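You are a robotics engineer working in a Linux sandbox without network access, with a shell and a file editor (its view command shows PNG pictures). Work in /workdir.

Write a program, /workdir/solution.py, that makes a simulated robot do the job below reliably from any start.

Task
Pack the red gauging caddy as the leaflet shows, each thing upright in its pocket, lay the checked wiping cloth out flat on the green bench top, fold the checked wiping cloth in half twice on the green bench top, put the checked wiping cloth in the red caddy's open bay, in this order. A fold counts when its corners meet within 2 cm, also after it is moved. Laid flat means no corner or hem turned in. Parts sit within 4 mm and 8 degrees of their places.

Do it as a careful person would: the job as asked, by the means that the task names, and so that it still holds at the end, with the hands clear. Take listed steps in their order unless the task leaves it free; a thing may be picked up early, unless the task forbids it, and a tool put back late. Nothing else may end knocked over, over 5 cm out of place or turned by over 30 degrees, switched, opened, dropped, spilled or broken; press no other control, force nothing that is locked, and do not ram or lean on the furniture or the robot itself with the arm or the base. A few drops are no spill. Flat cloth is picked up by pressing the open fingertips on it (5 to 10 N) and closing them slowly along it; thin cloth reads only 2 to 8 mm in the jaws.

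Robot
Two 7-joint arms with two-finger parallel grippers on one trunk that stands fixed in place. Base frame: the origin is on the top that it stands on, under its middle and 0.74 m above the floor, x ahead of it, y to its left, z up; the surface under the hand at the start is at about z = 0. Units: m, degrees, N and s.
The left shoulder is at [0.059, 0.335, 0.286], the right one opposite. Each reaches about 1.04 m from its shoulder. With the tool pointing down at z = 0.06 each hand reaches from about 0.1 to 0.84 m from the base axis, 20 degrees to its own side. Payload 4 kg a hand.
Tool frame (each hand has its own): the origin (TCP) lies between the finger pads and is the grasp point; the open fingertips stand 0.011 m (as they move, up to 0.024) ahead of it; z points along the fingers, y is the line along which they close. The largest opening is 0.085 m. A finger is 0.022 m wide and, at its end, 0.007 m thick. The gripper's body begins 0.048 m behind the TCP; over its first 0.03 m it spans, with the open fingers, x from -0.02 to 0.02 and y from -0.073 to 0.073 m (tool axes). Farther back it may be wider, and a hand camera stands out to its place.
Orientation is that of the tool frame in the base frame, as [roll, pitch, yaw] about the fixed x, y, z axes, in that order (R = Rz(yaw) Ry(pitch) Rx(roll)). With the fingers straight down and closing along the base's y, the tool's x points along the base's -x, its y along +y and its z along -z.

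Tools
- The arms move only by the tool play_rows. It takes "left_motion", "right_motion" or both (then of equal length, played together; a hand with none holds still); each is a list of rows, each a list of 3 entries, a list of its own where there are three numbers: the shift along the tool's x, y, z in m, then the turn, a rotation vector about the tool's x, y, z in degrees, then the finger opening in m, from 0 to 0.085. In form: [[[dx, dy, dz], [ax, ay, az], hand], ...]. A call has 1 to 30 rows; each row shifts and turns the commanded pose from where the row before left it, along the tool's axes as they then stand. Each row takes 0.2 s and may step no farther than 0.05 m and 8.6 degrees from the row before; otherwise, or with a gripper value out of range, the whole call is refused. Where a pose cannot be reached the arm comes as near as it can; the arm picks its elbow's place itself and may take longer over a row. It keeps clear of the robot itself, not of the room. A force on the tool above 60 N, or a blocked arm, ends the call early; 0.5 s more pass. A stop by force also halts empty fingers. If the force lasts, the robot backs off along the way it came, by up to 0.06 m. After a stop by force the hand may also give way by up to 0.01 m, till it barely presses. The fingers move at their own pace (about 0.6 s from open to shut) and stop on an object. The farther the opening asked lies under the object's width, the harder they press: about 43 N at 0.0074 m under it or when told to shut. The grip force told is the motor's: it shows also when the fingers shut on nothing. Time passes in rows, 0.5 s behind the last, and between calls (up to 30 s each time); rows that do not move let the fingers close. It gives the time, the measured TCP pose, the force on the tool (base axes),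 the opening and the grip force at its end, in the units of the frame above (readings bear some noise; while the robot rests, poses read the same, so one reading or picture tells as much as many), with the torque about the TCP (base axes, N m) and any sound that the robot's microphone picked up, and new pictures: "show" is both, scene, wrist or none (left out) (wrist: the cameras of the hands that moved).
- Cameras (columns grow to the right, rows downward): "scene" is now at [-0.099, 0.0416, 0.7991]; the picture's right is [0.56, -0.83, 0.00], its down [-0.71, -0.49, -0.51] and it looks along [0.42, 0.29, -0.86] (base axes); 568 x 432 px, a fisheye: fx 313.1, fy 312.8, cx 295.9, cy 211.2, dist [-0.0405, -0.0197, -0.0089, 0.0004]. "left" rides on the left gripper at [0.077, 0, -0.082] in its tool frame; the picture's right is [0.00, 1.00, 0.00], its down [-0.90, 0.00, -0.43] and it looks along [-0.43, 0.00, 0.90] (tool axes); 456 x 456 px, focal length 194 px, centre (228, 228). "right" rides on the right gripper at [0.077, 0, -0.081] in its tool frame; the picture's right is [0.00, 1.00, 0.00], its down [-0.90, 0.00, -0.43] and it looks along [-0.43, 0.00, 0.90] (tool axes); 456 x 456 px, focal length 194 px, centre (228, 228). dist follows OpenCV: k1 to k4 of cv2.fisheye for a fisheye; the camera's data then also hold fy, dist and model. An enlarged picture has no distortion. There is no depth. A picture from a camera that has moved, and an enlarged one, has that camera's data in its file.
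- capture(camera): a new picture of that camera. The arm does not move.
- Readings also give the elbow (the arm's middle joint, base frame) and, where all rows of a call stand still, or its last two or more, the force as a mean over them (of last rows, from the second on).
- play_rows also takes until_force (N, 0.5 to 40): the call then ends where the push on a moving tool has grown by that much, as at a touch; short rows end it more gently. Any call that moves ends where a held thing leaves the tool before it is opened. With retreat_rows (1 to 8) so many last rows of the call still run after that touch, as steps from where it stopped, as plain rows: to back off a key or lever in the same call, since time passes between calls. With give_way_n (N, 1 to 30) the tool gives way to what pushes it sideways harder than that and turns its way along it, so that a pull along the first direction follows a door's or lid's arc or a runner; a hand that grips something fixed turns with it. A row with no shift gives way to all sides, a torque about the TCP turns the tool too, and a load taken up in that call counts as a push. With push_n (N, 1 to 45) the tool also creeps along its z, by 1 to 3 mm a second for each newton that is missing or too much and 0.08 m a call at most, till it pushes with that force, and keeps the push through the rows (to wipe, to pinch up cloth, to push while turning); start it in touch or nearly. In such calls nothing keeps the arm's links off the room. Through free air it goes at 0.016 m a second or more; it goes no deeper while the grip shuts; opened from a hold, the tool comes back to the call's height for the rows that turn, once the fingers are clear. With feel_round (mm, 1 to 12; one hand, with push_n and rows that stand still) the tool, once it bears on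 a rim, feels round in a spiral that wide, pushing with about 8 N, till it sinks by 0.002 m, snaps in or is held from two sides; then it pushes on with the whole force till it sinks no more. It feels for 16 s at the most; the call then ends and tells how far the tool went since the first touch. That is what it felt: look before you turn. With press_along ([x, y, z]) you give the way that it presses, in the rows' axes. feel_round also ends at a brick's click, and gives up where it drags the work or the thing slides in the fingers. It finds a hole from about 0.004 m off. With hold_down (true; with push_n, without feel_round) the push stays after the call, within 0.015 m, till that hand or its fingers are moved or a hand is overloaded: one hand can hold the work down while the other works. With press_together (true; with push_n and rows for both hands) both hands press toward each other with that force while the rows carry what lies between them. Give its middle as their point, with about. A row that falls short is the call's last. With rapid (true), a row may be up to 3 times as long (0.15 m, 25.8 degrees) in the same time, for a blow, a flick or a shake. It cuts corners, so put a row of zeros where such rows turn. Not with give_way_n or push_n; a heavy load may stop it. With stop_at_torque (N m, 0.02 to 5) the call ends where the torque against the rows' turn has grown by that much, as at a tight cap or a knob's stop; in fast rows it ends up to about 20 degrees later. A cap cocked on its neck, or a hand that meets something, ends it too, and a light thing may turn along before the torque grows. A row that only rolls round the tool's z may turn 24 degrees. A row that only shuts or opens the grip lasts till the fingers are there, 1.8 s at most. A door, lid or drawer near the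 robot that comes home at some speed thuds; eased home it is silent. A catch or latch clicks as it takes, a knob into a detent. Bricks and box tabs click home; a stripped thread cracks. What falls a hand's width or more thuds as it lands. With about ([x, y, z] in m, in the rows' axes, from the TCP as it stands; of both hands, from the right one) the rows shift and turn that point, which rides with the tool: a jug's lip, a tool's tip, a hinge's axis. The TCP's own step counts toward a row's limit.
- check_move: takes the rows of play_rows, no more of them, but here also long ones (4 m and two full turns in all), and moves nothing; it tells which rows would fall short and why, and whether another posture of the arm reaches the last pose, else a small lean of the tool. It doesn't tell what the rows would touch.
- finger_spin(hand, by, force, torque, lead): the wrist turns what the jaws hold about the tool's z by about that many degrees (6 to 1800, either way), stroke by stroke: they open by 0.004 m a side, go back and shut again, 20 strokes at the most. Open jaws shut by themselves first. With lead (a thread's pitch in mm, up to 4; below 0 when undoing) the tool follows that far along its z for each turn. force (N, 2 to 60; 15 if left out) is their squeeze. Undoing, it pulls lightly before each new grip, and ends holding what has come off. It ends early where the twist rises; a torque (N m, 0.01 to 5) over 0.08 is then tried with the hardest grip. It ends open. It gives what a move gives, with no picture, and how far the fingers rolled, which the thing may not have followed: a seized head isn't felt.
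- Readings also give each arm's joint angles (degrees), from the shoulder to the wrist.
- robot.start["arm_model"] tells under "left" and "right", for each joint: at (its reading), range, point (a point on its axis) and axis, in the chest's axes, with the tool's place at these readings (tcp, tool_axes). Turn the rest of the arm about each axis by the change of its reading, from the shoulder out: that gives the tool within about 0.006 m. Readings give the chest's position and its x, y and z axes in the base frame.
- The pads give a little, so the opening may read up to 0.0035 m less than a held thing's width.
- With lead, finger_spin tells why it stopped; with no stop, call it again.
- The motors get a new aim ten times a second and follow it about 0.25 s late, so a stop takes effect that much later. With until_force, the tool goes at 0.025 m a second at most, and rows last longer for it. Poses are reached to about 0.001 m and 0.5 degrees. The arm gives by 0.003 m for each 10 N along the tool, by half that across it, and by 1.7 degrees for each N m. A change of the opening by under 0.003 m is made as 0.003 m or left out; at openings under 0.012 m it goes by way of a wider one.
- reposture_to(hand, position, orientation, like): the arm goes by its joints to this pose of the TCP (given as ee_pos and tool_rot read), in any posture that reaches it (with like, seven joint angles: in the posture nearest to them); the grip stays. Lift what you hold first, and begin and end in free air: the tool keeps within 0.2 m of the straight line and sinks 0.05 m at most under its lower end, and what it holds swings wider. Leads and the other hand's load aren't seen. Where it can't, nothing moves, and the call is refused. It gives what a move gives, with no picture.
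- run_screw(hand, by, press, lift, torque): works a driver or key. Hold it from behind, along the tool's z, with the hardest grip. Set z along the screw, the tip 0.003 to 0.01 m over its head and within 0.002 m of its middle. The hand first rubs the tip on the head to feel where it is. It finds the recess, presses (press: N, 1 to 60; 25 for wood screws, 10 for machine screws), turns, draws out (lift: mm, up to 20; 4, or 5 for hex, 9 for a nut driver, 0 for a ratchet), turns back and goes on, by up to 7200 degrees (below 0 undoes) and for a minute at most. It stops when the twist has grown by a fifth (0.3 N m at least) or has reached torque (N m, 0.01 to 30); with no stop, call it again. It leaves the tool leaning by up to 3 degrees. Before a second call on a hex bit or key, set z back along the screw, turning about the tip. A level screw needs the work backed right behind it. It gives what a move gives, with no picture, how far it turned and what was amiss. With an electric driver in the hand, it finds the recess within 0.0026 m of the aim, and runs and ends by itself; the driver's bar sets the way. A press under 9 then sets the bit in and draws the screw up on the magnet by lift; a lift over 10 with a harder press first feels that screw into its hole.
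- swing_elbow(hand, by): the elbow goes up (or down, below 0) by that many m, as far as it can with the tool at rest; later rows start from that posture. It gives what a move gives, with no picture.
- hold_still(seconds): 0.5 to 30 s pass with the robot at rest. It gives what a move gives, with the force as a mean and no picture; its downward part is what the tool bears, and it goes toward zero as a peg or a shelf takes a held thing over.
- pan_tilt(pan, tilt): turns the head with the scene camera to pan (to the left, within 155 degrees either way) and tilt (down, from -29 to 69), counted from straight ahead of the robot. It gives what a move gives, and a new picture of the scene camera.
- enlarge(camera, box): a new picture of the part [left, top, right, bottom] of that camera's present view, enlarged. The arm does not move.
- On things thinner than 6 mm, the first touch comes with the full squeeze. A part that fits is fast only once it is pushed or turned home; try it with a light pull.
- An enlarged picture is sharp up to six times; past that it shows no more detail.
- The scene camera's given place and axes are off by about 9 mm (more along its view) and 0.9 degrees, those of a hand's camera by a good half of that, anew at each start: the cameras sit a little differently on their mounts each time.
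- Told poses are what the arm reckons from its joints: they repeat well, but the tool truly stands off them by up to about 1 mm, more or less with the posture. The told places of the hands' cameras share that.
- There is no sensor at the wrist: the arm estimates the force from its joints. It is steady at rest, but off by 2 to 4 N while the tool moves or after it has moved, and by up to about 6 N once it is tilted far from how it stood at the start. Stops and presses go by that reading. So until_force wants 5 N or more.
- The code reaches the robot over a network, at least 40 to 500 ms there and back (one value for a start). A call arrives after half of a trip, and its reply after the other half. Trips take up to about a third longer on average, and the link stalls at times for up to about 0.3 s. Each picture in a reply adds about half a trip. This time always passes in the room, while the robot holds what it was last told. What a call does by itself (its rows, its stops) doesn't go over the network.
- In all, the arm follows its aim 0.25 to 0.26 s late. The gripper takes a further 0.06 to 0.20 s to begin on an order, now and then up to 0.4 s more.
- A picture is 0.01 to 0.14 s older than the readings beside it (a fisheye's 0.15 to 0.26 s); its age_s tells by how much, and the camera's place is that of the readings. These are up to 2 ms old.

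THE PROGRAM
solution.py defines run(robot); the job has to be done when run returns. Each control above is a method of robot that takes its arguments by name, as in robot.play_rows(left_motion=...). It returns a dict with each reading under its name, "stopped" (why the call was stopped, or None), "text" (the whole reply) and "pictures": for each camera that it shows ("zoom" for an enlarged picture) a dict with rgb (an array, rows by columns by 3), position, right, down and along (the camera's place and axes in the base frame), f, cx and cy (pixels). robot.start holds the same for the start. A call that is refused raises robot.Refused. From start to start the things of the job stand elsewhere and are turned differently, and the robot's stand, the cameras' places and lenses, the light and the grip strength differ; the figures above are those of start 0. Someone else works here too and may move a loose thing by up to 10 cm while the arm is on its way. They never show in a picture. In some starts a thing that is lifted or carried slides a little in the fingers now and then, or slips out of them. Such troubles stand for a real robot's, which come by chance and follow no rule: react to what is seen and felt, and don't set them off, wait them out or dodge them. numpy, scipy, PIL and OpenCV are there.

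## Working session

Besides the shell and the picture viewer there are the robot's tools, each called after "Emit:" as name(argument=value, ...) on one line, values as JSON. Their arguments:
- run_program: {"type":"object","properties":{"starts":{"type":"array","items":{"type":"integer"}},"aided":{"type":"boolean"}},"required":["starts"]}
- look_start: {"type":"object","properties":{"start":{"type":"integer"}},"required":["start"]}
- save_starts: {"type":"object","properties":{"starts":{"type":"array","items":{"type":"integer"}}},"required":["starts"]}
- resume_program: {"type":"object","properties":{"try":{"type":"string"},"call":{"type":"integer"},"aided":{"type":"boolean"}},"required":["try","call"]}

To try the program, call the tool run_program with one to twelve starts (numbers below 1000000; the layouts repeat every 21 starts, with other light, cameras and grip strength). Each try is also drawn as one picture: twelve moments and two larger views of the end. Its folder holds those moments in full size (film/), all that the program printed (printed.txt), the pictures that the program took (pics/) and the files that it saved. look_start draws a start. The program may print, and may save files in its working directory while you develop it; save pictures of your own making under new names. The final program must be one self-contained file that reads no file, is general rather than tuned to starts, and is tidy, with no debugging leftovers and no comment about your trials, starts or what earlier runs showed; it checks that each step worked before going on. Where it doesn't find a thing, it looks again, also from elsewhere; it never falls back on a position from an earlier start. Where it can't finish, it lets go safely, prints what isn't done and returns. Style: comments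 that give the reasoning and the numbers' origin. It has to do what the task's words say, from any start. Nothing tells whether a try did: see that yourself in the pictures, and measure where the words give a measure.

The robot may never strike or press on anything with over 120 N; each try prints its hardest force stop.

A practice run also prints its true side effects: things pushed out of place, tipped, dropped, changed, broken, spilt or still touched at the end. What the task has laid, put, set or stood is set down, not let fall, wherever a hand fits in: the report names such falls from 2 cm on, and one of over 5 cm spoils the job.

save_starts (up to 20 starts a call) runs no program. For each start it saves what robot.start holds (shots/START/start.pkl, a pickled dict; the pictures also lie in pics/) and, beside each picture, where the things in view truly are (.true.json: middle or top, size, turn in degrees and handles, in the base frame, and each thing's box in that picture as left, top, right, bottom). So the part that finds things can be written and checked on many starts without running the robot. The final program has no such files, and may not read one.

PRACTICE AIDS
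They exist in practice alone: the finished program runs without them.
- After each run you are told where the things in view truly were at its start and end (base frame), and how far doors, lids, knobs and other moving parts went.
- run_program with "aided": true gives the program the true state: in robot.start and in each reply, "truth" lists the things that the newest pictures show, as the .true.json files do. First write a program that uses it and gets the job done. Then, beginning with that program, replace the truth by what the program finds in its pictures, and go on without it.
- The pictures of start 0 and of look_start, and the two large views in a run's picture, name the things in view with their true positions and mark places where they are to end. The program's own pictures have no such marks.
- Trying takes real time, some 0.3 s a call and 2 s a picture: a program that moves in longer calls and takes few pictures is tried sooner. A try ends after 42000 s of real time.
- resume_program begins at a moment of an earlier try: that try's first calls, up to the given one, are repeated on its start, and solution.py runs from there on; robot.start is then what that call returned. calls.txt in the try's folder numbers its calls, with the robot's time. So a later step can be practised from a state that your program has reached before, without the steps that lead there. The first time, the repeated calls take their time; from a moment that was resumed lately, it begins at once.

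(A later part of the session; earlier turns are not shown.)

```bash
cd /workdir; cat src/p3*.py
```

```text
# ---------------------------------------------------------------- what stands where

# The hand's camera and the middle of its free view, in the tool's axes: the palm
# hides what lies more than 36 degrees from the tool's z.
CAMERA_AT, CAMERA_AIM = np.array([0.077, 0.0, -0.082]), unit([-0.25, 0.0, 1.0])
# The head's pole: its foot and its bracket, as seen from the hands' cameras.
POLE_AXIS = np.array([-0.02, 0.0, 0.0])
POLE_FOOT, POLE_BRACKET = (0.05, 0.05), (0.078, 0.028, 0.135)


def hand_balls(opening):
    """Balls (x, y, z, radius) in the tool's axes that outline the hand."""
    tip, inner = fingertip(opening), opening / 2
    knuckle = 0.03 + 0.365 * opening
    balls = [(0, 0, -0.07, 0.024), (0, 0, -0.105, 0.04), (0.05, 0, -0.11, 0.025), (0.085, 0, -0.092, 0.03)]
    balls += [(0, 0, -back, 0.048) for back in (0.14, 0.18, 0.22, 0.265, 0.31)]
    for side in (-1, 1):
        for back, thick in ((0, 0.008), (0.012, 0.014), (0.024, 0.014), (0.036, 0.016)):
            balls += [(x, side * y, tip - back, 0) for x in (-0.011, 0, 0.011) for y in (inner, inner + thick)]
        for back in (0.05, 0.065, 0.08):
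            balls += [(x, side * knuckle, tip - back, 0.012) for x in (-0.004, 0.004)]
            balls += [(x, side * knuckle / 2, tip - back - 0.005, 0.012) for x in (-0.008, 0.008)]
    return np.array(balls)


def outside(*gaps):
    """The distance to a box-like body, from the gaps to it along its axes."""
    gaps = np.array(gaps)
    return np.linalg.norm(np.maximum(gaps, 0), axis=0) + np.minimum(gaps.max(0), 0)


def cylinder_gap(points, at, radius, top):
    return outside(np.linalg.norm((points - at)[..., :2], axis=-1) - radius, points[..., 2] - at[2] - top)


def box_gap(points, place, half_x, half_y, top):
    x, y, z = np.moveaxis(place.local(points), -1, 0)
    return outside(abs(x) - half_x, abs(y) - half_y, z - top)


@dataclass(eq=False)
class Thing:
    kind: Kind
    place: Place
    packed: bool = False

    def gap(self, points):
        if not self.kind.round:
            return box_gap(points, self.place, *self.kind.painted.max(0))
        return np.min([cylinder_gap(points, self.place.at, *tier) for tier in self.kind.tiers], 0)


class Room:
    """What the robot has found so far, and how near a hand would come to it."""

    def __init__(self, bench, caddy, leaflet):
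        self.bench, self.caddy, self.leaflet = bench, caddy, leaflet
        self.holder = None
        self.things = []

    def move_caddy(self, caddy):
        for thing in self.things:
            if thing.packed:
                thing.place = Place(caddy.world(self.caddy.local(thing.place.at)), caddy.yaw)
        self.caddy = caddy

    def leaflet_gap(self, points):
        x, y, z = np.moveaxis(self.leaflet.local(points), -1, 0)
        (front, _), (ridge, top), (back, _) = LEAFLET_SIDE
        normal = unit([top, front - ridge])
        side = np.max([(y - front) * normal[0] + z * normal[1], back - y, z - top], 0)
        return outside(abs(x) - LEAFLET_HALF, side)

    def gaps(self, points, but=None, caddy=True):
        """Each point's distance to the nearest thing other than `but`."""
        origin = Place(np.zeros(3))
        gaps = [points[..., 2], points @ self.bench.v - self.bench.wall, self.leaflet_gap(points),
                cylinder_gap(points, origin.at, *POLE_FOOT), box_gap(points, origin, *POLE_BRACKET),
                cylinder_gap(points, POLE_AXIS, 0.03, 0.8)]
        gaps += [cylinder_gap(points, flat(SHOULDER[hand]), 0.052, 0.35) for hand in HANDS]
        gaps += [thing.gap(points) for thing in self.things if thing is not but]
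        if caddy:
            gaps.append(box_gap(points, self.caddy, CADDY_SIZE[0] / 2, CADDY_SIZE[1] / 2, CADDY_SIZE[2]))
        if self.holder is not None:
            gaps.append(cylinder_gap(points, self.holder, HOLDER_RADIUS, HOLDER_HEIGHT))
        return np.min(gaps, 0)

    def clearance(self, points, rots, balls, **options):
        """The least gap of these balls, for each of the tool's poses."""
        middles = np.asarray(points)[:, None] + balls[:, :3] @ np.swapaxes(rots, 1, 2)
        return (self.gaps(middles, **options) - balls[:, 3]).min(1)

    def route(self, hand, start, goal, balls, but=None):
        """A way from one pose to another: up, round the arm's base in an arc, and
        down. The arc is raised, or bent in or out, and the hand is turned early or
        late, by as little as a clearance of 0.02 asks."""
        (point, rot), (end, end_rot) = start, goal
        (heading, lean), (end_heading, end_lean) = heading_and_lean(rot), heading_and_lean(end_rot)
        first, last = flat(point - SHOULDER[hand]), flat(end - SHOULDER[hand])
        turns = wrist_turn(hand, point, heading), wrist_turn(hand, end, end_heading)
        share = np.linspace(0, 1, 3 + int(max(length(last - first) / 0.03, abs(turns[1] - turns[0]) / 20)))
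        angles = bearing(first) + wrap(bearing(last) - bearing(first)) * share
        radii = np.interp(share, (0, 1), (length(first), length(last)))
        slope = np.interp(share, (0, 1), (point[2], end[2]))
        rots = {pace: np.array([attitude(angle + np.interp(part, (0, 1), turns), lean + (end_lean - lean) * part)
                                for angle, part in zip(angles, np.interp(share, pace, (0, 1)))])
                for pace in ((0, 1), (0, 0.6), (0.4, 1))}
        ends = self.clearance([point, end], np.array([rot, end_rot]), balls, but=but)
        wanted, best = min(0.02, ends.min() - 0.002), (-np.inf, None)
        options = itertools.product(np.arange(min(point[2], end[2]), 0.56, 0.025), (0, 0.05, -0.05, 0.1, -0.1), rots)
        for height, bend, pace in sorted(options, key=lambda o: o[0] + abs(o[1]) + 0.02 * (o[2] != (0, 1))):
            points = flat(SHOULDER[hand]) + towards(angles).T * (radii + bend * np.sin(np.pi * share))[:, None]
            points[:, 2] = np.maximum(height, slope)
            gap = self.clearance(points, rots[pace], balls, but=but).min()
            wrists = np.linalg.norm(points - rots[pace][:, :, 2] * WRIST_TO_TCP - SHOULDER[hand], axis=1)
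            gap -= max(0, WRIST_RANGE[0] - 0.01 - wrists.min(), wrists.max() - WRIST_RANGE[1] - 0.015)
            if gap > best[0]:
                best = (gap, list(zip(points, rots[pace])))
            if gap >= wanted:
                break
        return [(at, turned, None) for at, turned in best[1][:-1:2] + [best[1][-1], goal]]


class Worker:
    """The robot in its room: travelling, parking and finding the rigid things."""

    def __init__(self, rig):
        self.rig = rig
        self.room = None

    def travel(self, hand, point, rot, opening=None):
        """Take the empty hand to a pose, clear of everything."""
        opening = self.rig.asked[hand] if opening is None else opening
        way = self.room.route(hand, self.rig.pose(hand), (point, rot), hand_balls(opening))
        self.rig.move(hand, [(at, turned, opening) for at, turned, _ in way])
        return self.rig.is_at(hand, point, 0.012)

    def parking(self, hand):
        """Out of the other arm's way and out of the scene camera's view of the things."""
        yaw = self.room.bench.yaw
        angle, radius, height = (yaw + 15, 0.45, 0.36) if hand == "left" else (yaw - 8, 0.24, 0.52)
        return flat(SHOULDER[hand]) + towards(angle) * radius + UP * height, attitude(angle + 180)

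    def park(self, hand):
        point, rot = self.parking(hand)
        if not self.rig.is_at(hand, point, 0.02):
            self.travel(hand, point, rot)

    def viewpoint(self, hand, target, distance, turn=180):
        """The pose from which the hand's camera sees a point, that far off."""
        heading, lean = bearing(target - SHOULDER[hand]) + turn, NO_LEAN
        for _ in range(4):
            rot = attitude(heading, lean)
            point = target - rot @ (CAMERA_AT + CAMERA_AIM * distance)
            if in_reach(hand, point, rot):
                break
            lean = lean_to_reach(hand, point) * 1.1
        return point, rot

    def find_furniture(self, wide):
        """The bench, the caddy and the leaflet in a picture of the scene camera."""
        bench = find_bench(wide)
        if bench is None:
            return None
        view = TopView(wide, bench.corners().mean(0), 0.8, 0.0025)
        caddy, leaflet = find_caddy(view), find_leaflet(view, bench)
        return Room(bench, caddy, leaflet) if caddy and leaflet else None

    def get_bearings(self):
        """Clear the view, find the furniture, and calibrate all three cameras."""
        rig = self.rig
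        bench = find_bench(rig.picture("scene", rig.last["pictures"]["scene"]))
        if bench is None:
            bench = find_bench(self.turn_head(20))
        if bench is None:
            raise GiveUp("the green bench top was not found")
        # Nothing else is known yet, so the hands pass well above the leaflet's 0.265.
        self.room = Room(bench, None, None)
        for hand in HANDS:
            rig.rise(hand, 0.34)
            rig.move(hand, [(*self.parking(hand), OPEN)])
        for pan in (20, 45, 0, 70):
            wide = self.turn_head(pan)
            self.room = self.find_furniture(wide)
            if self.room:
                break
        else:
            raise GiveUp("the caddy or the leaflet was not found")
        block_corners = self.room.caddy.world(BLOCK_MIDDLE + patch((-0.13, 0.13), (-0.11, 0.11), 0, 2))
        close = rig.look_closely("scene", wide, block_corners)
        for hand in ("right", "left"):
            self.park(OTHER[hand])
            self.calibrate_hand(hand)
        # Scatter of the scene camera's mount, as the robot's data sheet gives it.
        rig.mount["scene"], _, _ = calibrate([close], self.room.caddy, [0.006, 0.006] + [0.012] * 4, True)
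        wide.correct(rig.mount["scene"])
        better = self.find_furniture(wide)
        if better:
            self.room.bench, self.room.leaflet = better.bench, better.leaflet

    def turn_head(self, pan):
        self.rig.last = self.rig.robot.pan_tilt(pan=pan, tilt=69)
        return self.rig.look("scene")

    def calibrate_hand(self, hand):
        """Two near views from opposite sides fix the camera's offset; a farther
        one parts its shift from its tilt."""
        rig, room = self.rig, self.room
        for extra in (0, 30):
            pictures = []
            for turn, distance in ((255, 0.245), (165, 0.34), (75, 0.245)):
                middle = room.caddy.world(BLOCK_MIDDLE)
                self.travel(hand, *self.viewpoint(hand, middle, distance, turn + extra), OPEN)
                around = room.caddy.world(BLOCK_MIDDLE + patch((-0.11, 0.11), (-0.085, 0.085), 0, 2))
                pictures.append(rig.look_closely(hand, rig.look(hand), around))
            error, caddy, agreeing = calibrate(pictures, room.caddy, [0.004, 0.004, 0.008, 0.008, 0.008, 0.008])
            if agreeing > 0.6:
                # The scene camera saw the leaflet with much the same error as the caddy.
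                room.leaflet = room.leaflet.moved((caddy.at - room.caddy.at)[:2])
                rig.mount[hand], room.caddy = error, caddy
                return
        raise GiveUp("the caddy's pockets were not found")

    def spot(self, view, kind):
        """Where things of this kind seem to stand on the bench, and how well each fits."""
        room = self.room
        for place, share in sightings(view, kind, HOLDER_FLOOR if kind is THERMOMETER else 0.0):
            free = min(room.leaflet_gap(place.at + UP * 0.02),
                       box_gap(place.at, room.caddy, CADDY_SIZE[0] / 2, CADDY_SIZE[1] / 2, 1.0))
            if kind is THERMOMETER:
                # Other things are white too; only this one rises from a black holder.
                holder = place.world(rings((0.017, 0.02), (0.017, HOLDER_HEIGHT - HOLDER_FLOOR)))
                share *= ((view.read(view.light, holder) < -0.5).mean() > 0.6
                          and view.read(view.bench(), place.world(rings((0.04, 0.02)))).mean() > 0.15)
            if free > 0:
                yield place, share

    def observe(self, view, least):
        """Bring the loose things up to date from a view. One whose place shows bare
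        bench is forgotten, and where two kinds claim a patch the better fit has it."""
        room, bare = self.room, view.bench()
        room.things = [thing for thing in room.things if thing.packed or view.read(
            bare, thing.place.world(thing.kind.painted * [0.6, 0.6, 0.95])).mean() < 0.85]
        loose = [thing for thing in room.things if not thing.packed]
        found = [(share, kind, place) for kind in dict.fromkeys(self.missing() + [thing.kind for thing in loose])
                 for place, share in self.spot(view, kind) if share > least]
        claimed = []
        for _, kind, place in sorted(found, key=lambda sighting: -sighting[0]):
            outline = hull(view.cells(place.world(kind.painted)))
            if any(overlap(outline, other) > 0.25 for other in claimed):
                continue
            claimed.append(outline)
            near = [thing for thing in room.things if length(flat(thing.place.at - place.at)) < 0.025]
            if not near and kind in self.missing():
                room.things.append(Thing(kind, place))
            elif near and near[0].kind is kind:
                near[0].place = place
            else:
                continue
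            if kind is THERMOMETER:
                room.holder = flat(place.at)

    def missing(self):
        kinds = [kind for kind, _, _ in POCKETS]
        for thing in self.room.things:
            kinds.remove(thing.kind)
        return kinds

    def survey(self):
        """Find all loose things afresh: by the scene camera, patch by patch from
        the caddy's near side on, and what it misses by the hands' cameras."""
        rig, room, bench = self.rig, self.room, self.room.bench
        for hand in HANDS:
            self.park(hand)
        room.things = [thing for thing in room.things if thing.packed]
        middle = room.caddy.at @ bench.u
        patches = [bench.at(middle + du, np.interp(share, (0, 1), (bench.wall, bench.edge)))
                   for du in (-0.25, 0.1, -0.55, 0.45) for share in (0.7, 0.3)]
        wide = rig.look("scene")
        for centre in patches:
            if self.missing():
                close = rig.look_closely("scene", wide, centre + patch((-0.17, 0.17), (-0.17, 0.17), 0.04, 2))
                self.observe(TopView(close, centre, 0.32, 0.001), 0.72)
        for centre, hand in itertools.product(patches[:4], HANDS):
            if self.missing() and length(flat(centre - SHOULDER[hand])) > 0.25:
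                self.park(OTHER[hand])
                self.travel(hand, *self.viewpoint(hand, centre, 0.42), OPEN)
                self.observe(TopView(rig.look(hand), centre, 0.35, 0.001), 0.62)


# ---------------------------------------------------------------- packing

CARRY_HEIGHT = 0.11  # of a carried thing's foot: over all but the thermometer
< truncated lines 296-302 >
...ing is taken and put in. The tool leans the same way at both ends,
    about its closing line, so the pads stay upright and so does the thing."""
    hand: str
    tip: float      # height of the fingertips over the thing's foot
    width: float
    slack: float    # room on each side of the thing on the way down
    tilt: float
    taking: float = 0.0
    putting: float = 0.0
    merit: float = 0.0

    @property
    def opening(self):
        return self.width + 2 * self.slack

    def resembles(self, other):
        return (self.hand, self.tilt) == (other.hand, other.tilt) and abs(wrap(self.taking - other.taking)) < 40

    def pose(self, foot, heading):
        """The thing's axis crosses the pads' middle line 0.01 from their tips."""
        rot = attitude(heading, towards(heading) * self.tilt)
        height = self.tip - 0.01 * rot[2, 2] + 0.011 * abs(rot[2, 0])
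        return foot + UP * height + rot[:, 2] * (0.01 - fingertip(self.width)), rot

    def approach(self, thing, heading):
        """The TCP's places for the last look, just over the thing, and at the grip."""
        point, rot = self.pose(thing.place.at, heading)
        over = point + UP * (thing.kind.height + 0.01 - self.tip)
        back = (max(0.125, thing.kind.height + 0.045) - self.tip) / rot[2, 2]
        return [point + rot[:, 2] * back, over, point], rot

    def loaded_balls(self, kind):
        """The hand's balls with those of the thing that it holds."""
        point, rot = self.pose(np.zeros(3), 0)
        radius = kind.tiers[0][0]
        load = np.vstack([rings((radius, z))[::3] for z in np.linspace(0, kind.height, 4)])
        return np.vstack([hand_balls(self.width), np.column_stack([(load - point) @ rot, np.zeros(len(load))])])


def crowding(hand, point):
    """How far the straight arm to a point comes within 0.15 of the head's pole."""
    start, line = flat(SHOULDER[hand]), flat(point - SHOULDER[hand])
    nearest = start + line * np.clip((POLE_AXIS - start) @ line / (line @ line), 0, 1)
    return max(0.0, 0.15 - length(nearest - POLE_AXIS))


class Packer(Worker):
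    """Puts the things into their pockets, in the leaflet's order."""

    def seat(self, step):
        """Where the foot of that step's thing belongs."""
        return self.room.caddy.world(flat(POCKETS[step][1]) + UP * POCKET_FLOOR)

    def rate(self, grip, headings, stations, balls, **options):
        """The clearance at each heading, or -1 where the arm cannot follow."""
        ways = [stations(heading) for heading in headings]
        rots = np.array([rot for _, rot in ways])
        gaps = np.min([self.room.clearance(points, rots, balls, **options)
                       for points in zip(*[points for points, _ in ways])], 0)
        fine = [all(in_reach(grip.hand, point, rot) and 30 < wrist_turn(grip.hand, point, heading) < 330
                    for point in points) for (points, rot), heading in zip(ways, headings)]
        return np.where(fine, gaps, -1.0)

    def taking_gaps(self, thing, grip, headings):
        return self.rate(grip, headings, lambda heading: grip.approach(thing, heading),
                         hand_balls(grip.opening), but=thing)

    def grips(self, thing, step):
        """The ways to move a thing to its pocket. Clearance counts up to 0.012;
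        beyond that an upright hand, a free arm and short moves decide."""
        kind, seat, found = thing.kind, self.seat(step), []
        for hand, (rank, (tip, width)), tilt in itertools.product(HANDS, enumerate(kind.grips), TILTS):
            grip = Grip(hand, tip, width, 0.004, tilt)
            takes = puts = np.arange(0.0, 360.0, 15.0)
            if not kind.round:
                square = np.array([90, 270] if width < SLOT_LENGTH / 2 else [0, 180])
                takes, puts = thing.place.yaw + square, self.room.caddy.yaw + square

            def lowering(heading):
                point, rot = grip.pose(seat, heading)
                return [point + UP * CARRY_HEIGHT, point], rot

            # The fingertips end just over the block by design, so it is left out.
            put = self.rate(grip, puts, lowering, hand_balls(grip.opening), but=thing, caddy=False)
            turns = [np.array([wrist_turn(hand, at, heading) for heading in headings])
                     for at, headings in ((thing.place.at, takes), (seat, puts))]
            parked = self.rig.is_at(hand, self.parking(hand)[0], 0.02)
            cost = (0.002 * rank + 0.0001 * abs(tilt) + 0.002 * parked + 0.1 * crowding(hand, thing.place.at)
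                    + 0.00001 * (abs(turns[0][:, None] - turns[1][None]) + abs(turns[0][:, None] - 180)))
            for slack in (0.007, 0.004) if put.max() > 0 else ():
                gaps = np.minimum(self.taking_gaps(thing, Grip(hand, tip, width, slack, tilt), takes)[:, None], put)
                merit = np.where(gaps > 0.001, np.minimum(gaps, 0.012) + slack / 2 - cost, -1)
                for _ in range(2):
                    i, j = np.unravel_index(merit.argmax(), merit.shape)
                    if merit[i, j] > -1:
                        found.append(Grip(hand, tip, width, slack, tilt, takes[i], puts[j], merit[i, j]))
                    merit[abs(wrap(takes - takes[i])) < 50] = -1
        return found

    def carrying(self, thing, grip, start, foot, heading):
        """The way from a pose to where the held thing hangs over a place."""
        goal = grip.pose(flat(foot) + UP * CARRY_HEIGHT, heading)
        return self.room.route(grip.hand, start, goal, grip.loaded_balls(thing.kind), but=thing)

    def arm_agrees(self, thing, grip, step):
        """Whether the robot confirms the whole move, with 0.012 to spare toward its trunk."""
        rig, seat = self.rig, self.seat(step)
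        points, rot = grip.approach(thing, grip.taking)
        lifted = points[-1] + UP * CARRY_HEIGHT
        way = self.room.route(grip.hand, rig.pose(grip.hand), (points[0], rot), hand_balls(OPEN))[::2]
        way += [(point, rot, None) for point in points + [lifted + unit(flat(POLE_AXIS - lifted)) * 0.012]]
        way += self.carrying(thing, grip, (lifted, rot), seat, grip.putting)[::2]
        return rig.can_follow(grip.hand, way + [(*grip.pose(seat, grip.putting), None)])

    def plan(self, step, failed):
        """The thing and the best grip for a step, unlike those that have failed."""
        options = [(thing, grip) for thing in self.room.things
                   if thing.kind is POCKETS[step][0] and not thing.packed for grip in self.grips(thing, step)]
        options.sort(key=lambda option: -option[1].merit)
        refused = list(failed)
        for hand in dict.fromkeys(grip.hand for _, grip in options):
            self.park(OTHER[hand])
            for thing, grip in options:
                if grip.hand == hand and not any(map(grip.resembles, refused)):
                    if self.arm_agrees(thing, grip, step):
                        return thing, grip
                    refused.append(grip)
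        return None, None

    def confirm(self, thing, grip):
        """Look down from the hand: update the things around, and measure this one."""
        rig = self.rig
        wide = rig.look(grip.hand)
        view = TopView(wide, thing.place.at, 0.22, 0.001)
        self.observe(view, 0.8)
        if thing in self.room.things:
            close = rig.look_closely(grip.hand, wide, thing.place.world(rings((0.04, 0), (0.03, thing.kind.height))))
            middle = view.points(view.cells(thing.place.at + UP * thing.kind.height * 0.7))
            for place, share in self.spot(TopView(close, middle, 0.11, 0.0004), thing.kind):
                if share > 0.68 and length(place.at - thing.place.at) < 0.02:
                    thing.place = place
                    if not thing.kind.round:
                        grip.taking += wrap(4 * (place.yaw - grip.taking)) / 4
                    return True
        return False

    def holds(self, grip):
        """The pads give by up to 0.0035; empty jaws would close by the whole squeeze."""
        return -0.005 < self.rig.width(grip.hand) - grip.width < 0.003

    def take(self, thing, grip):
        rig, hand = self.rig, grip.hand
        (_, over, point), rot = grip.approach(thing, grip.taking)
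        rig.move(hand, [(over + UP * 0.01, rot, grip.opening), (over, rot, None), (over, rot, None)])
        rig.move(hand, [(point, rot, None)], step=0.02, until_force=6.0)
        if rig.is_at(hand, point, 0.004):
            rig.jaws(hand, [grip.width + 0.003, grip.width - SQUEEZE, grip.width - SQUEEZE])
            if self.holds(grip):
                rig.move(hand, [(point + UP * 0.03, rot, None), (point + UP * CARRY_HEIGHT, rot, None)], step=0.025)
                return True
            rig.jaws(hand, [grip.opening] * 3)
        rig.rise(hand, over[2] + 0.03)
        return False

    def carry(self, thing, grip, foot, heading):
        """Bring the held thing over a place. A slide in the fingers may stop the
        move as a slip does; the jaws' width tells which it was."""
        rig, hand = self.rig, grip.hand
        for _ in range(3):
            if not self.holds(grip):
                return False
            way = self.carrying(thing, grip, rig.pose(hand), foot, heading)
            if not rig.move(hand, way, step=0.04):
                return self.holds(grip) and rig.is_at(hand, way[-1][0], 0.01)
        return False

    def see_caddy(self, hand, span):
        """Measure the caddy's place anew from where the hand is; False if it is not there."""
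        rig, room = self.rig, self.room
        around = room.caddy.world(BLOCK_MIDDLE + patch((-0.1, 0.1), (-0.08, 0.08), 0, 2))
        filled = sum(thing.packed for thing in room.things)
        caddy, agreeing = locate_caddy(rig.look_closely(hand, rig.look(hand), around), room.caddy, filled, span)
        # One picture is good to about 0.0015, so a smaller shift is no news.
        if agreeing > 0.25 and length(caddy.world(BLOCK_MIDDLE) - room.caddy.world(BLOCK_MIDDLE)) > 0.002:
            room.move_caddy(caddy)
        return agreeing > 0.25

    def find_again(self):
        """After a mishap: the caddy and every loose thing, afresh."""
        room = self.room
        for hand in HANDS:
            self.park(hand)
        caddy = find_caddy(TopView(self.rig.look("scene"), room.caddy.at, 0.4, 0.0025))
        if caddy and length(caddy.world(BLOCK_MIDDLE) - room.caddy.world(BLOCK_MIDDLE)) > 0.015:
            room.move_caddy(caddy)
            self.travel("left", *self.viewpoint("left", caddy.world(BLOCK_MIDDLE), 0.27), OPEN)
            self.see_caddy("left", 0.03)
        self.survey()

    def put_in(self, grip, step):
        """Lower the thing until it bears. The pockets have under 0.0005 of play, so
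        where it lands on the rim the hand feels for the hole."""
        rig, hand = self.rig, grip.hand
        point, rot = grip.pose(self.seat(step), grip.putting)
        depth = BLOCK_TOP - POCKET_FLOOR

        def is_in():
            return rig.pose(hand)[0][2] - point[2] < depth / 2

        rig.move(hand, [(point + UP * (depth + 0.02), rot, None)], step=0.025)
        rig.move(hand, [(point - UP * 0.005, rot, None)], step=0.02, until_force=6.0)
        for spiral in (4, 8):
            if not is_in() and self.holds(grip):
                rig.jaws(hand, [rig.asked[hand]] * 3, push_n=12, feel_round=spiral,
                         press_along=(rot.T @ -UP).tolist())
        return is_in()

    def let_go(self, grip, kind):
        rig, hand = self.rig, grip.hand
        rig.jaws(hand, [grip.width + 0.008] * 3)
        point, rot = rig.pose(hand)
        clear = point + UP * (kind.height - grip.tip + 0.015)
        rig.move(hand, [(clear, rot, None), (clear + UP * 0.05, rot, OPEN)], step=0.025)

    def put_back(self, thing, grip):
        """Stand a thing that is still held where it was taken, and free the hand."""
        rig, hand = self.rig, grip.hand
        point, rot = grip.pose(thing.place.at, grip.taking)
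        rig.rise(hand, point[2] + CARRY_HEIGHT)
        if self.holds(grip):
            self.carry(thing, grip, thing.place.at, grip.taking)
            rig.move(hand, [(point - UP * 0.005, rot, None)], step=0.02, until_force=6.0)
        self.let_go(grip, thing.kind)

    def is_seated(self, hand, step):
        """Whether the step's thing shows at its pocket's place, sunk to the floor."""
        rig, kind, seat = self.rig, POCKETS[step][0], self.seat(step)
        close = rig.look_closely(hand, rig.look(hand), seat + rings((0.04, 0.03), (0.03, kind.height)))
        return any(share > 0.55 and length(place.at - seat) < 0.008 for place, share
                   in sightings(TopView(close, seat, 0.13, 0.0005, BLOCK_TOP), kind, POCKET_FLOOR, BLOCK_TOP))

    def move_thing(self, thing, grip, step, insist):
        """From over the measured thing to its pocket. False where it must be tried anew."""
        if not self.take(thing, grip):
            return False
        if not (self.carry(thing, grip, self.seat(step), grip.putting)
                and (self.see_caddy(grip.hand, 0.015) or insist) and self.put_in(grip, step)):
            self.put_back(thing, grip)
            return False
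        self.let_go(grip, thing.kind)
        thing.place, thing.packed = Place(self.seat(step), self.room.caddy.yaw), True
        for turn in (180, 100, 260):
            if self.is_seated(grip.hand, step):
                return True
            self.travel(grip.hand, *self.viewpoint(grip.hand, thing.place.at, 0.3, turn), OPEN)
        self.room.things.remove(thing)
        return False

    def pack_step(self, step):
        failed, mishaps = [], 0
        for _ in range(8):
            thing, grip = self.plan(step, failed)
            if thing is None:
                failed = []
                self.find_again()
                continue
            (lookout, _, _), rot = grip.approach(thing, grip.taking)
            self.travel(grip.hand, lookout, rot, OPEN)
            planned = thing.place.at
            if not self.confirm(thing, grip):
                # If it has been moved but is still in view, it is known anew by now.
                if thing in self.room.things:
                    failed.append(grip)
                    self.survey()
            elif length(thing.place.at - planned) < 0.015:
                if self.taking_gaps(thing, grip, [grip.taking])[0] < 0.001 or not self.arm_agrees(thing, grip, step):
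                    failed.append(grip)
                elif self.move_thing(thing, grip, step, insist=mishaps > 0):
                    return
                else:
                    mishaps += 1
                    failed += [grip] * (mishaps > 1)
                    self.find_again()
        raise GiveUp("the %s is not in its pocket" % POCKETS[step][0].name)

    def pack(self):
        self.survey()
        for step in range(len(POCKETS)):
            self.pack_step(step)
```

```bash
cd /workdir; sed -n 290,305p src/p3.py; cat src/p4.py src/p5.py
```

```text
                self.observe(TopView(rig.look(hand), centre, 0.35, 0.001), 0.62)


# ---------------------------------------------------------------- packing

CARRY_HEIGHT = 0.11  # of a carried thing's foot: over all but the thermometer
SQUEEZE = 0.008      # asked under a thing's width: the jaws' full 43 N
TILTS = (0, 15, -15, 28, -28, 40, -40)


@dataclass
class Grip:
    """How a thing is taken and put in. The tool leans the same way at both ends,
    about its closing line, so the pads stay upright and so does the thing."""
    hand: str
    tip: float      # height of the fingertips over the thing's foot


# ---------------------------------------------------------------- seeing the cloth

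# The cloth is a square with eight checks to a side. Of two opposite hems one runs
# along the outer edge of a blue stripe, whose middle lies STRIPE from it.
SIDE, CHECK, STRIPE = 0.316, 0.0395, 0.0065
CORNERS = np.array([[1, 1, 0], [-1, 1, 0], [-1, -1, 0], [1, -1, 0]])
# Its outline when flat, folded once and folded twice.
SHEET, STRIP, PACKET = (SIDE, SIDE), (SIDE, 0.163), (0.163, 0.163)


def mirrored(vectors, along):
    """Level vectors mirrored about a direction."""
    normal = left_of(along)
    return vectors - 2 * np.multiply.outer(vectors @ normal, normal)


def match_checks(view, guess, points, sides, face=1):
    """Where a part of the cloth lies, by its checks, and how well they agree (up to 1).
    The points count from a corner or a hem's middle; face is -1 for the back."""
    wave = np.cos(2 * np.pi * (points[:, :2] + sides * STRIPE) / CHECK).sum(1)

    def score(place):
        warm = view.read(view.warm, place.world(points * [1, face, 1]))
        return -np.corrcoef(wave, warm)[0, 1] if warm.std() > 0 else 0.0

    # A wider search could lock on to the next check.
    shifts = np.arange(-0.012, 0.013, 0.006)
    starts = [guess.moved(change) for change in itertools.product(shifts, shifts, (-6, 0, 6))]
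    return climb(score, max(starts, key=score), 0.003, 0.0003)


@dataclass
class Flap:
    """A corner that is turned in: where its tip lies and where it belongs, and at
    both places the directions of its longer and its shorter hem."""
    tip: np.ndarray
    hems: np.ndarray
    home: np.ndarray
    home_hems: np.ndarray

    @property
    def reach(self):
        return length(self.home - self.tip)


class ClothView(TopView):
    """A view of the cloth from above. Its outline is traced only where it borders
    on the bench top: the floor and the leaflet are too like it in colour."""

    def __init__(self, picture, centre, room, half=0.3, cell=0.001):
        super().__init__(picture, centre, half, cell, height=0.003)
        self.bench_top = room.bench
        box = block(CADDY_SIZE) + 0.003 * np.sign(block(CADDY_SIZE))
        hidden = self.silhouette(room.caddy.world(box)) | self.grown(self.silhouette(room.leaflet.world(LEAFLET)), 0.02)
        # Where an over-exposed picture clips the bench's green, its red is still under the cloth's.
        red, green, _ = np.moveaxis(cv2.GaussianBlur(self.rgb, (0, 0), 1.0), -1, 0)
        lit = self.seen & (self.warm < 0.15) & (self.light > -1.3)
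        self.top = lit & np.where(green > 249, red < 247, self.green > 0.065)
        plain = lit & ~self.top & ~hidden
        plain &= self.grid @ room.bench.v < room.bench.edge - 0.003
        self.blue = -self.warm
        self.mask = np.zeros_like(plain)
        # The cloth is the patch with stripes, which make its blueness vary.
        for blob in self.blobs(self.opened(self.closed(plain, 0.003), 0.008), 0.004):
            inside = cv2.fillPoly(np.zeros(plain.shape, np.uint8), [blob.astype(np.int32)], 1) > 0
            if self.blue[inside].std() > 0.04:
                self.mask = ndimage.binary_fill_holes(self.closed(plain & self.grown(inside, 0.008), 0.014))
                break
        self.area = self.mask.sum() * cell ** 2
        self.outline = flat(self.grid[self.mask & self.grown(self.top, 2 * cell)])
        self.middle = flat(self.grid[self.mask].mean(0)) if self.area else None

    def bench_edge(self):
        """Where the green ends toward the free edge, in this view, or None."""
        bench, steps = self.bench_top, np.arange(-0.03, 0.03, self.cell)
        middle = self.grid.mean((0, 1)) @ bench.u
        lines = np.array([bench.at(middle + u, bench.edge) + np.outer(steps, bench.v)
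                          for u in np.arange(-0.2, 0.2, 0.005)])
        green = self.read(self.top, lines)
        clean = (self.read(self.seen, lines).min(1) > 0.5) & (green[:, :8].min(1) > 0.5) & (green[:, -8:].max(1) < 0.5)
        return bench.edge + steps[0] + np.median(green[clean].sum(1) - 0.5) * self.cell if clean.sum() > 10 else None

    def beyond(self, place, size):
        """How far each point of the outline lies outside a rectangle."""
        return (abs(place.local(self.outline))[:, :2] - np.array(size) / 2).max(1)

    def rectangle(self, size, yaws):
        """The rectangle that holds the whole outline and has most of it on its sides."""
        def score(place):
            out = self.beyond(place, size)
            return np.mean(1 / (1 + (out / 0.003) ** 2) - np.clip(out - 0.003, 0, 0.03) * 100)

        starts = []
        for yaw in yaws:
            local = (self.outline @ yawed(yaw))[:, :2]
            ends = np.array([local.min(0) + np.array(size) / 2, local.max(0) - np.array(size) / 2])
            starts += [Place(yawed(yaw) @ [x, y, 0], yaw) for x in ends[:, 0] for y in ends[:, 1]]
        return climb(score, max(starts, key=score), 0.004, 0.0005)[0]

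    def sheet(self):
        """Where the cloth would lie if it were flat. Wrinkles draw it together, so
        the square is centred on it where it nearly spans the square."""
        place = self.rectangle(SHEET, self.bench_top.yaw + np.arange(-25, 65, 3))
        low, high = np.percentile(place.local(self.outline), (0.3, 99.7), axis=0)
        return Place(place.world(np.where(high - low > SIDE - 0.04, (low + high) / 2, 0)), place.yaw)

    def shortfalls(self, place, size):
        """How far the cloth stays from each corner of a rectangle, less what the
        corner juts over the bench's edge."""
        cloth, corners = flat(self.grid[self.mask]), place.world(CORNERS * [*size, 0] / 2)
        jutting = np.maximum(corners @ self.bench_top.v - self.bench_top.edge + 0.003, 0)
        return np.array([np.linalg.norm(cloth - corner, axis=1).min() for corner in corners]) - jutting

    def fills(self, place, size):
        """Whether the cloth has this rectangle's shape, to within the 0.02 that a fold allows."""
        return self.shortfalls(place, size).max() < 0.022 and np.percentile(self.beyond(place, size), 98) < 0.012

    def blue_sides(self, sheet):
        """For the sheet's x and y, 1 if the hem on the plus side is the blue one, else -1."""
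        local, sides = sheet.local(self.outline), []
        depths = 0.002 + np.arange(20) * CHECK / 20
        for axis in np.eye(3)[:2]:
            on_hem = abs(local @ axis) > SIDE / 2 - 0.015
            inward = -np.outer(np.sign(local[on_hem] @ axis), depths)
            blue = self.read(self.blue, sheet.world(local[on_hem, None] + inward[..., None] * axis))
            sides.append(1 if (blue * np.sin(2 * np.pi * inward / CHECK)).sum() < 0 else -1)
        return np.array(sides)

    def flaps(self, sheet):
        """The corners that are turned in. Each lies mirrored about the crease that
        cuts it off the sheet's square, and its own checks then tell exactly where."""
        sides, found = self.blue_sides(sheet), []
        ends = flat(cv2.approxPolyDP(hull(self.outline[:, :2] * 1000), 6, True)[:, 0]) / 1000
        edges = np.linspace(ends, np.roll(ends, 1, 0), 12)[1:-1]
        for corner in CORNERS[self.shortfalls(sheet, SHEET) > 0.022]:
            home = sheet.world(corner * SIDE / 2)
            crease = edges[:, np.linalg.norm(edges - home, axis=2).min(0).argmin()]
            on, along = crease[0], unit(crease[-1] - crease[0])
            outward = left_of(along) * np.sign((home - on) @ left_of(along))
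            tip = Place(on + mirrored(home - on, along) + UP * 0.006, bearing(mirrored(towards(sheet.yaw), along)))
            points = patch((0.004, 0.1), (0.004, 0.1), 0, 24) * -corner
            points = points[(Place(home, sheet.yaw).world(points) - on) @ outward > 0.015]
            if len(points) > 60:
                better, agreement = match_checks(self, tip, points, sides, -1)
                tip = better if agreement > 0.5 else tip
            hems = np.array(sorted(np.diag(-corner)[:2], key=lambda hem: abs(yawed(sheet.yaw) @ hem @ outward)))
            found.append(Flap(flat(tip.at), (hems * [1, -1, 1]) @ yawed(tip.yaw).T, home, hems @ yawed(sheet.yaw).T))
        return sorted(found, key=lambda flap: -flap.reach)


# ---------------------------------------------------------------- laying the cloth flat

def fingers_at(point, rot, opening=0.0):
    """The TCP that puts the fingertips at a point, their lower edge at its height.
    They are 0.022 wide."""
    return point - rot[:, 2] * fingertip(opening) + UP * 0.011 * abs(rot[2, 0])


def heading_across(point, line, wish=180):
    """The left hand's heading with the jaws closing along a line; of the two,
    the one whose last joint stands nearer to `wish`."""
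    return min((bearing(line) - 90, bearing(line) + 90), key=lambda h: abs(wrist_turn("left", point, h) - wish))


ONE_RIDGE = (0.0012, 0.0045)  # what the jaws read on one pinched-up layer


class Spreader(Worker):
    """Finds the cloth and lays it flat, with the left hand: the right one reaches
    only the cloth's nearest hem."""

    def spot_at(self, beyond, inside, height=0.0):
        """A point that far beyond the caddy and that far inside the bench's free edge."""
        bench = self.room.bench
        return bench.at(self.room.caddy.at @ bench.u + CADDY_SIZE[0] / 2 + beyond, bench.edge - inside, height)

    def look_down(self, centre, turn=0):
        """A view from 0.4 above. The picture's short way lies along the bench, and
        its free part's middle is 0.043 beside the camera's aim."""
        rig, heading = self.rig, self.room.bench.yaw + 195 + turn
        turn = wrist_turn("left", centre, heading)
        self.travel("left", *self.viewpoint("left", centre + towards(heading) * 0.043, 0.4, turn), OPEN)
        return ClothView(rig.look_closely("left", rig.look("left"), centre + rings((0.24, 0))), centre, self.room)

    def see_cloth(self, centre):
        """A view with the cloth in its middle. Where it is not near the expected
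        place, the hand turns, and then searches the bench's free side."""
        places = [centre, centre] + [self.spot_at(beyond, 0.2) for beyond in (0.2, 0.4, -0.45)]
        for centre, turn in zip(places, (0, -40, 0, 0, 0)):
            view = self.look_down(centre, turn)
            if view.area and length(view.middle - centre) > 0.05:
                view = self.look_down(view.middle)
            if len(view.outline) > 200:
                edge = view.bench_edge()
                self.room.bench.edge = self.room.bench.edge if edge is None else edge
                return view
        raise GiveUp("the cloth was not found")

    def land(self, hand, point, rot, opening):
        """Set the open fingertips down on the cloth until they bear with 5 N."""
        self.travel(hand, fingers_at(flat(point) + UP * 0.05, rot, opening), rot, opening)
        self.rig.move(hand, [(fingers_at(flat(point) + UP * 0.009, rot, opening), rot, None)])
        self.rig.move(hand, [(fingers_at(flat(point) - UP * 0.006, rot, opening), rot, None)], until_force=5.0)

    def pinch(self, hand, point, rot, opening):
        """Press the fingertips on the cloth and shut them slowly; gives what they read."""
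        self.land(hand, point, rot, opening)
        self.rig.jaws(hand, [opening, *np.arange(opening, 0.011, -0.009), 0], push_n=6,
                      press_along=(rot.T @ -UP).tolist())
        return self.rig.width(hand)

    def unpinch(self, hand):
        """Cloth clings to jaws that open by less than 0.035."""
        self.rig.jaws(hand, [0.04] * 3)
        self.rig.move(hand, [(self.rig.pose(hand)[0] + UP * 0.05, None, None)], step=0.015)

    def slide(self, point, line, legs, opening=OPEN):
        """Press both fingertips on the cloth, along a line, and take it through
        legs of a place and a turn. It clings to the pads more than to the bench."""
        heading = heading_across(point, line, 180 - legs[-1][1] / 2)
        self.land("left", point, attitude(heading), opening)
        height = self.rig.pose("left")[0][2]
        self.rig.move("left", [(flat(place) + UP * height, attitude(heading + turn), None) for place, turn in legs],
                      step=0.01, turn=5, push_n=7)
        self.rig.rise("left", height + 0.055)

    def smooth(self, point, outward):
        """One fingertip pins the cloth while the other wipes outward as the jaws open."""
        rig = self.rig
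        rot = attitude(heading_across(point, outward, wrist_turn("left", point, heading_and_lean(rig.pose("left")[1])[0])))
        self.land("left", point + outward * 0.006, rot, 0.012)
        level = rig.pose("left")[0][2] - fingertip(0.012)
        way = [(flat(point) + outward * opening / 2 + UP * (level + fingertip(opening)), rot, opening)
               for opening in np.linspace(0.012, 0.07, 9)[1:]]
        rig.move("left", way + way[-1:], push_n=5)
        rig.rise("left", way[-1][0][2] + 0.04)

    def turn_back(self, flap, attempt):
        """Pinch a large flap up by its tip and lay it back where it belongs. So near
        the tip, with one finger just off its long hem, the layer under it stays."""
        rig = self.rig
        along, across, opening = ((0.012, 0.014, 0.032), (0.012, 0.012, 0.03), (0.014, 0.016, 0.036))[attempt % 3]
        (long, short), (home_long, home_short) = flap.hems, flap.home_hems
        point = flap.tip + long * along + short * across
        turn = wrap(bearing(home_long) - bearing(long))
        heading = heading_across(point, short, 180 - turn / 2)
        self.pinch("left", point, attitude(heading), opening)
        rig.move("left", [(point + UP * 0.06 + unit(flap.home - flap.tip) * 0.012 + long * 0.005, None, None)], step=0.02)
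        if not ONE_RIDGE[0] < rig.width("left") < ONE_RIDGE[1]:
            rig.move("left", [(point + UP * 0.03, None, None)], step=0.02)
            return self.unpinch("left")
        # A low arc, with the long hem a little slack, that ends 0.03 too far across
        # it: a taut or upright hem would stay turned in as a narrow strip.
        goal = flap.home + home_long * (along + 0.006) + home_short * (across + opening / 2 - 0.03)
        way = []
        for share in np.linspace(0.2, 1, 9):
            gone = (1 - np.cos(np.pi * share)) / 2
            height = 0.325 * length(flap.home - point) * abs(np.sin(np.pi * share)) ** 0.8 + 0.002 + 0.006 * gone
            rot = attitude(heading + turn * share)
            way.append((fingers_at(point + (goal - point) * gone + UP * height, rot), rot, None))
        rig.move("left", way, step=0.02)
        self.unpinch("left")
        self.smooth(goal + home_short * 0.04, -home_short)

    def brush_out(self, flap, attempt):
        """Brush a small flap open with the shut fingers, which pass just over the flat
        cloth, from on the flap; or else lower, and from behind its tip."""
        outward = unit(flap.home - flap.tip)
        start, height = flap.tip - outward * 0.015, 0.0055
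        if attempt == 0:
            start, height = flap.tip + unit(flap.hems.sum(0)) * 0.02 + outward * max(0, flap.reach / 2 - 0.065), 0.008
        rot = attitude(heading_across(start, outward))
        begin, end = (fingers_at(point + UP * height, rot) for point in (start, flap.home + outward * 0.012))
        self.travel("left", begin + UP * 0.04, rot, 0.0)
        self.rig.move("left", [(begin, rot, None)])
        self.rig.move("left", [(end, rot, None), (end + UP * 0.04, rot, None)], step=0.015)

    def spread(self):
        """Open the turned-in corners, the largest first, at a spot with room all round."""
        spot, yaw = self.spot_at(0.234, 0.185), self.room.bench.yaw + 22
        centre, pinched, brushed, pointed = spot, 0, 0, None
        for _ in range(12):
            view = self.see_cloth(centre)
            sheet = view.sheet()
            flaps, centre = view.flaps(sheet), sheet.at
            if not flaps:
                break
            large = flaps[0].reach > 0.19
            if length(sheet.at - spot) > (0.02 if large else 0.07) or large and abs(yaw - sheet.yaw) > 6:
                # The fingers press along the diagonal without flaps. The cloth lags in a turn.
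                lag = np.clip(0.4 * (yaw - sheet.yaw), -6, 6)
                line = left_of(unit(flaps[0].home - sheet.at))
                self.slide(sheet.at, line, [(spot, (yaw - sheet.yaw + lag) * large)])
                centre = spot
            elif large:
                self.turn_back(flaps[0], pinched)
                pinched, pointed = pinched + 1, flaps[0].home + flaps[0].home_hems[0] * SIDE
            else:
                self.brush_out(flaps[0], brushed)
                brushed += 1
        else:
            raise GiveUp("the cloth does not lie flat")
        if pointed is not None:
            # The crease has left wrinkles at its pointed end; a short tow draws them out.
            corner = min(sheet.world(CORNERS * SIDE / 2), key=lambda corner: length(corner - pointed))
            outward = unit(corner - sheet.at)
            self.slide(corner - outward * 0.056, left_of(outward), [(corner - outward * 0.031, 0)], 0.04)
            view = self.see_cloth(sheet.at)
        return view
```

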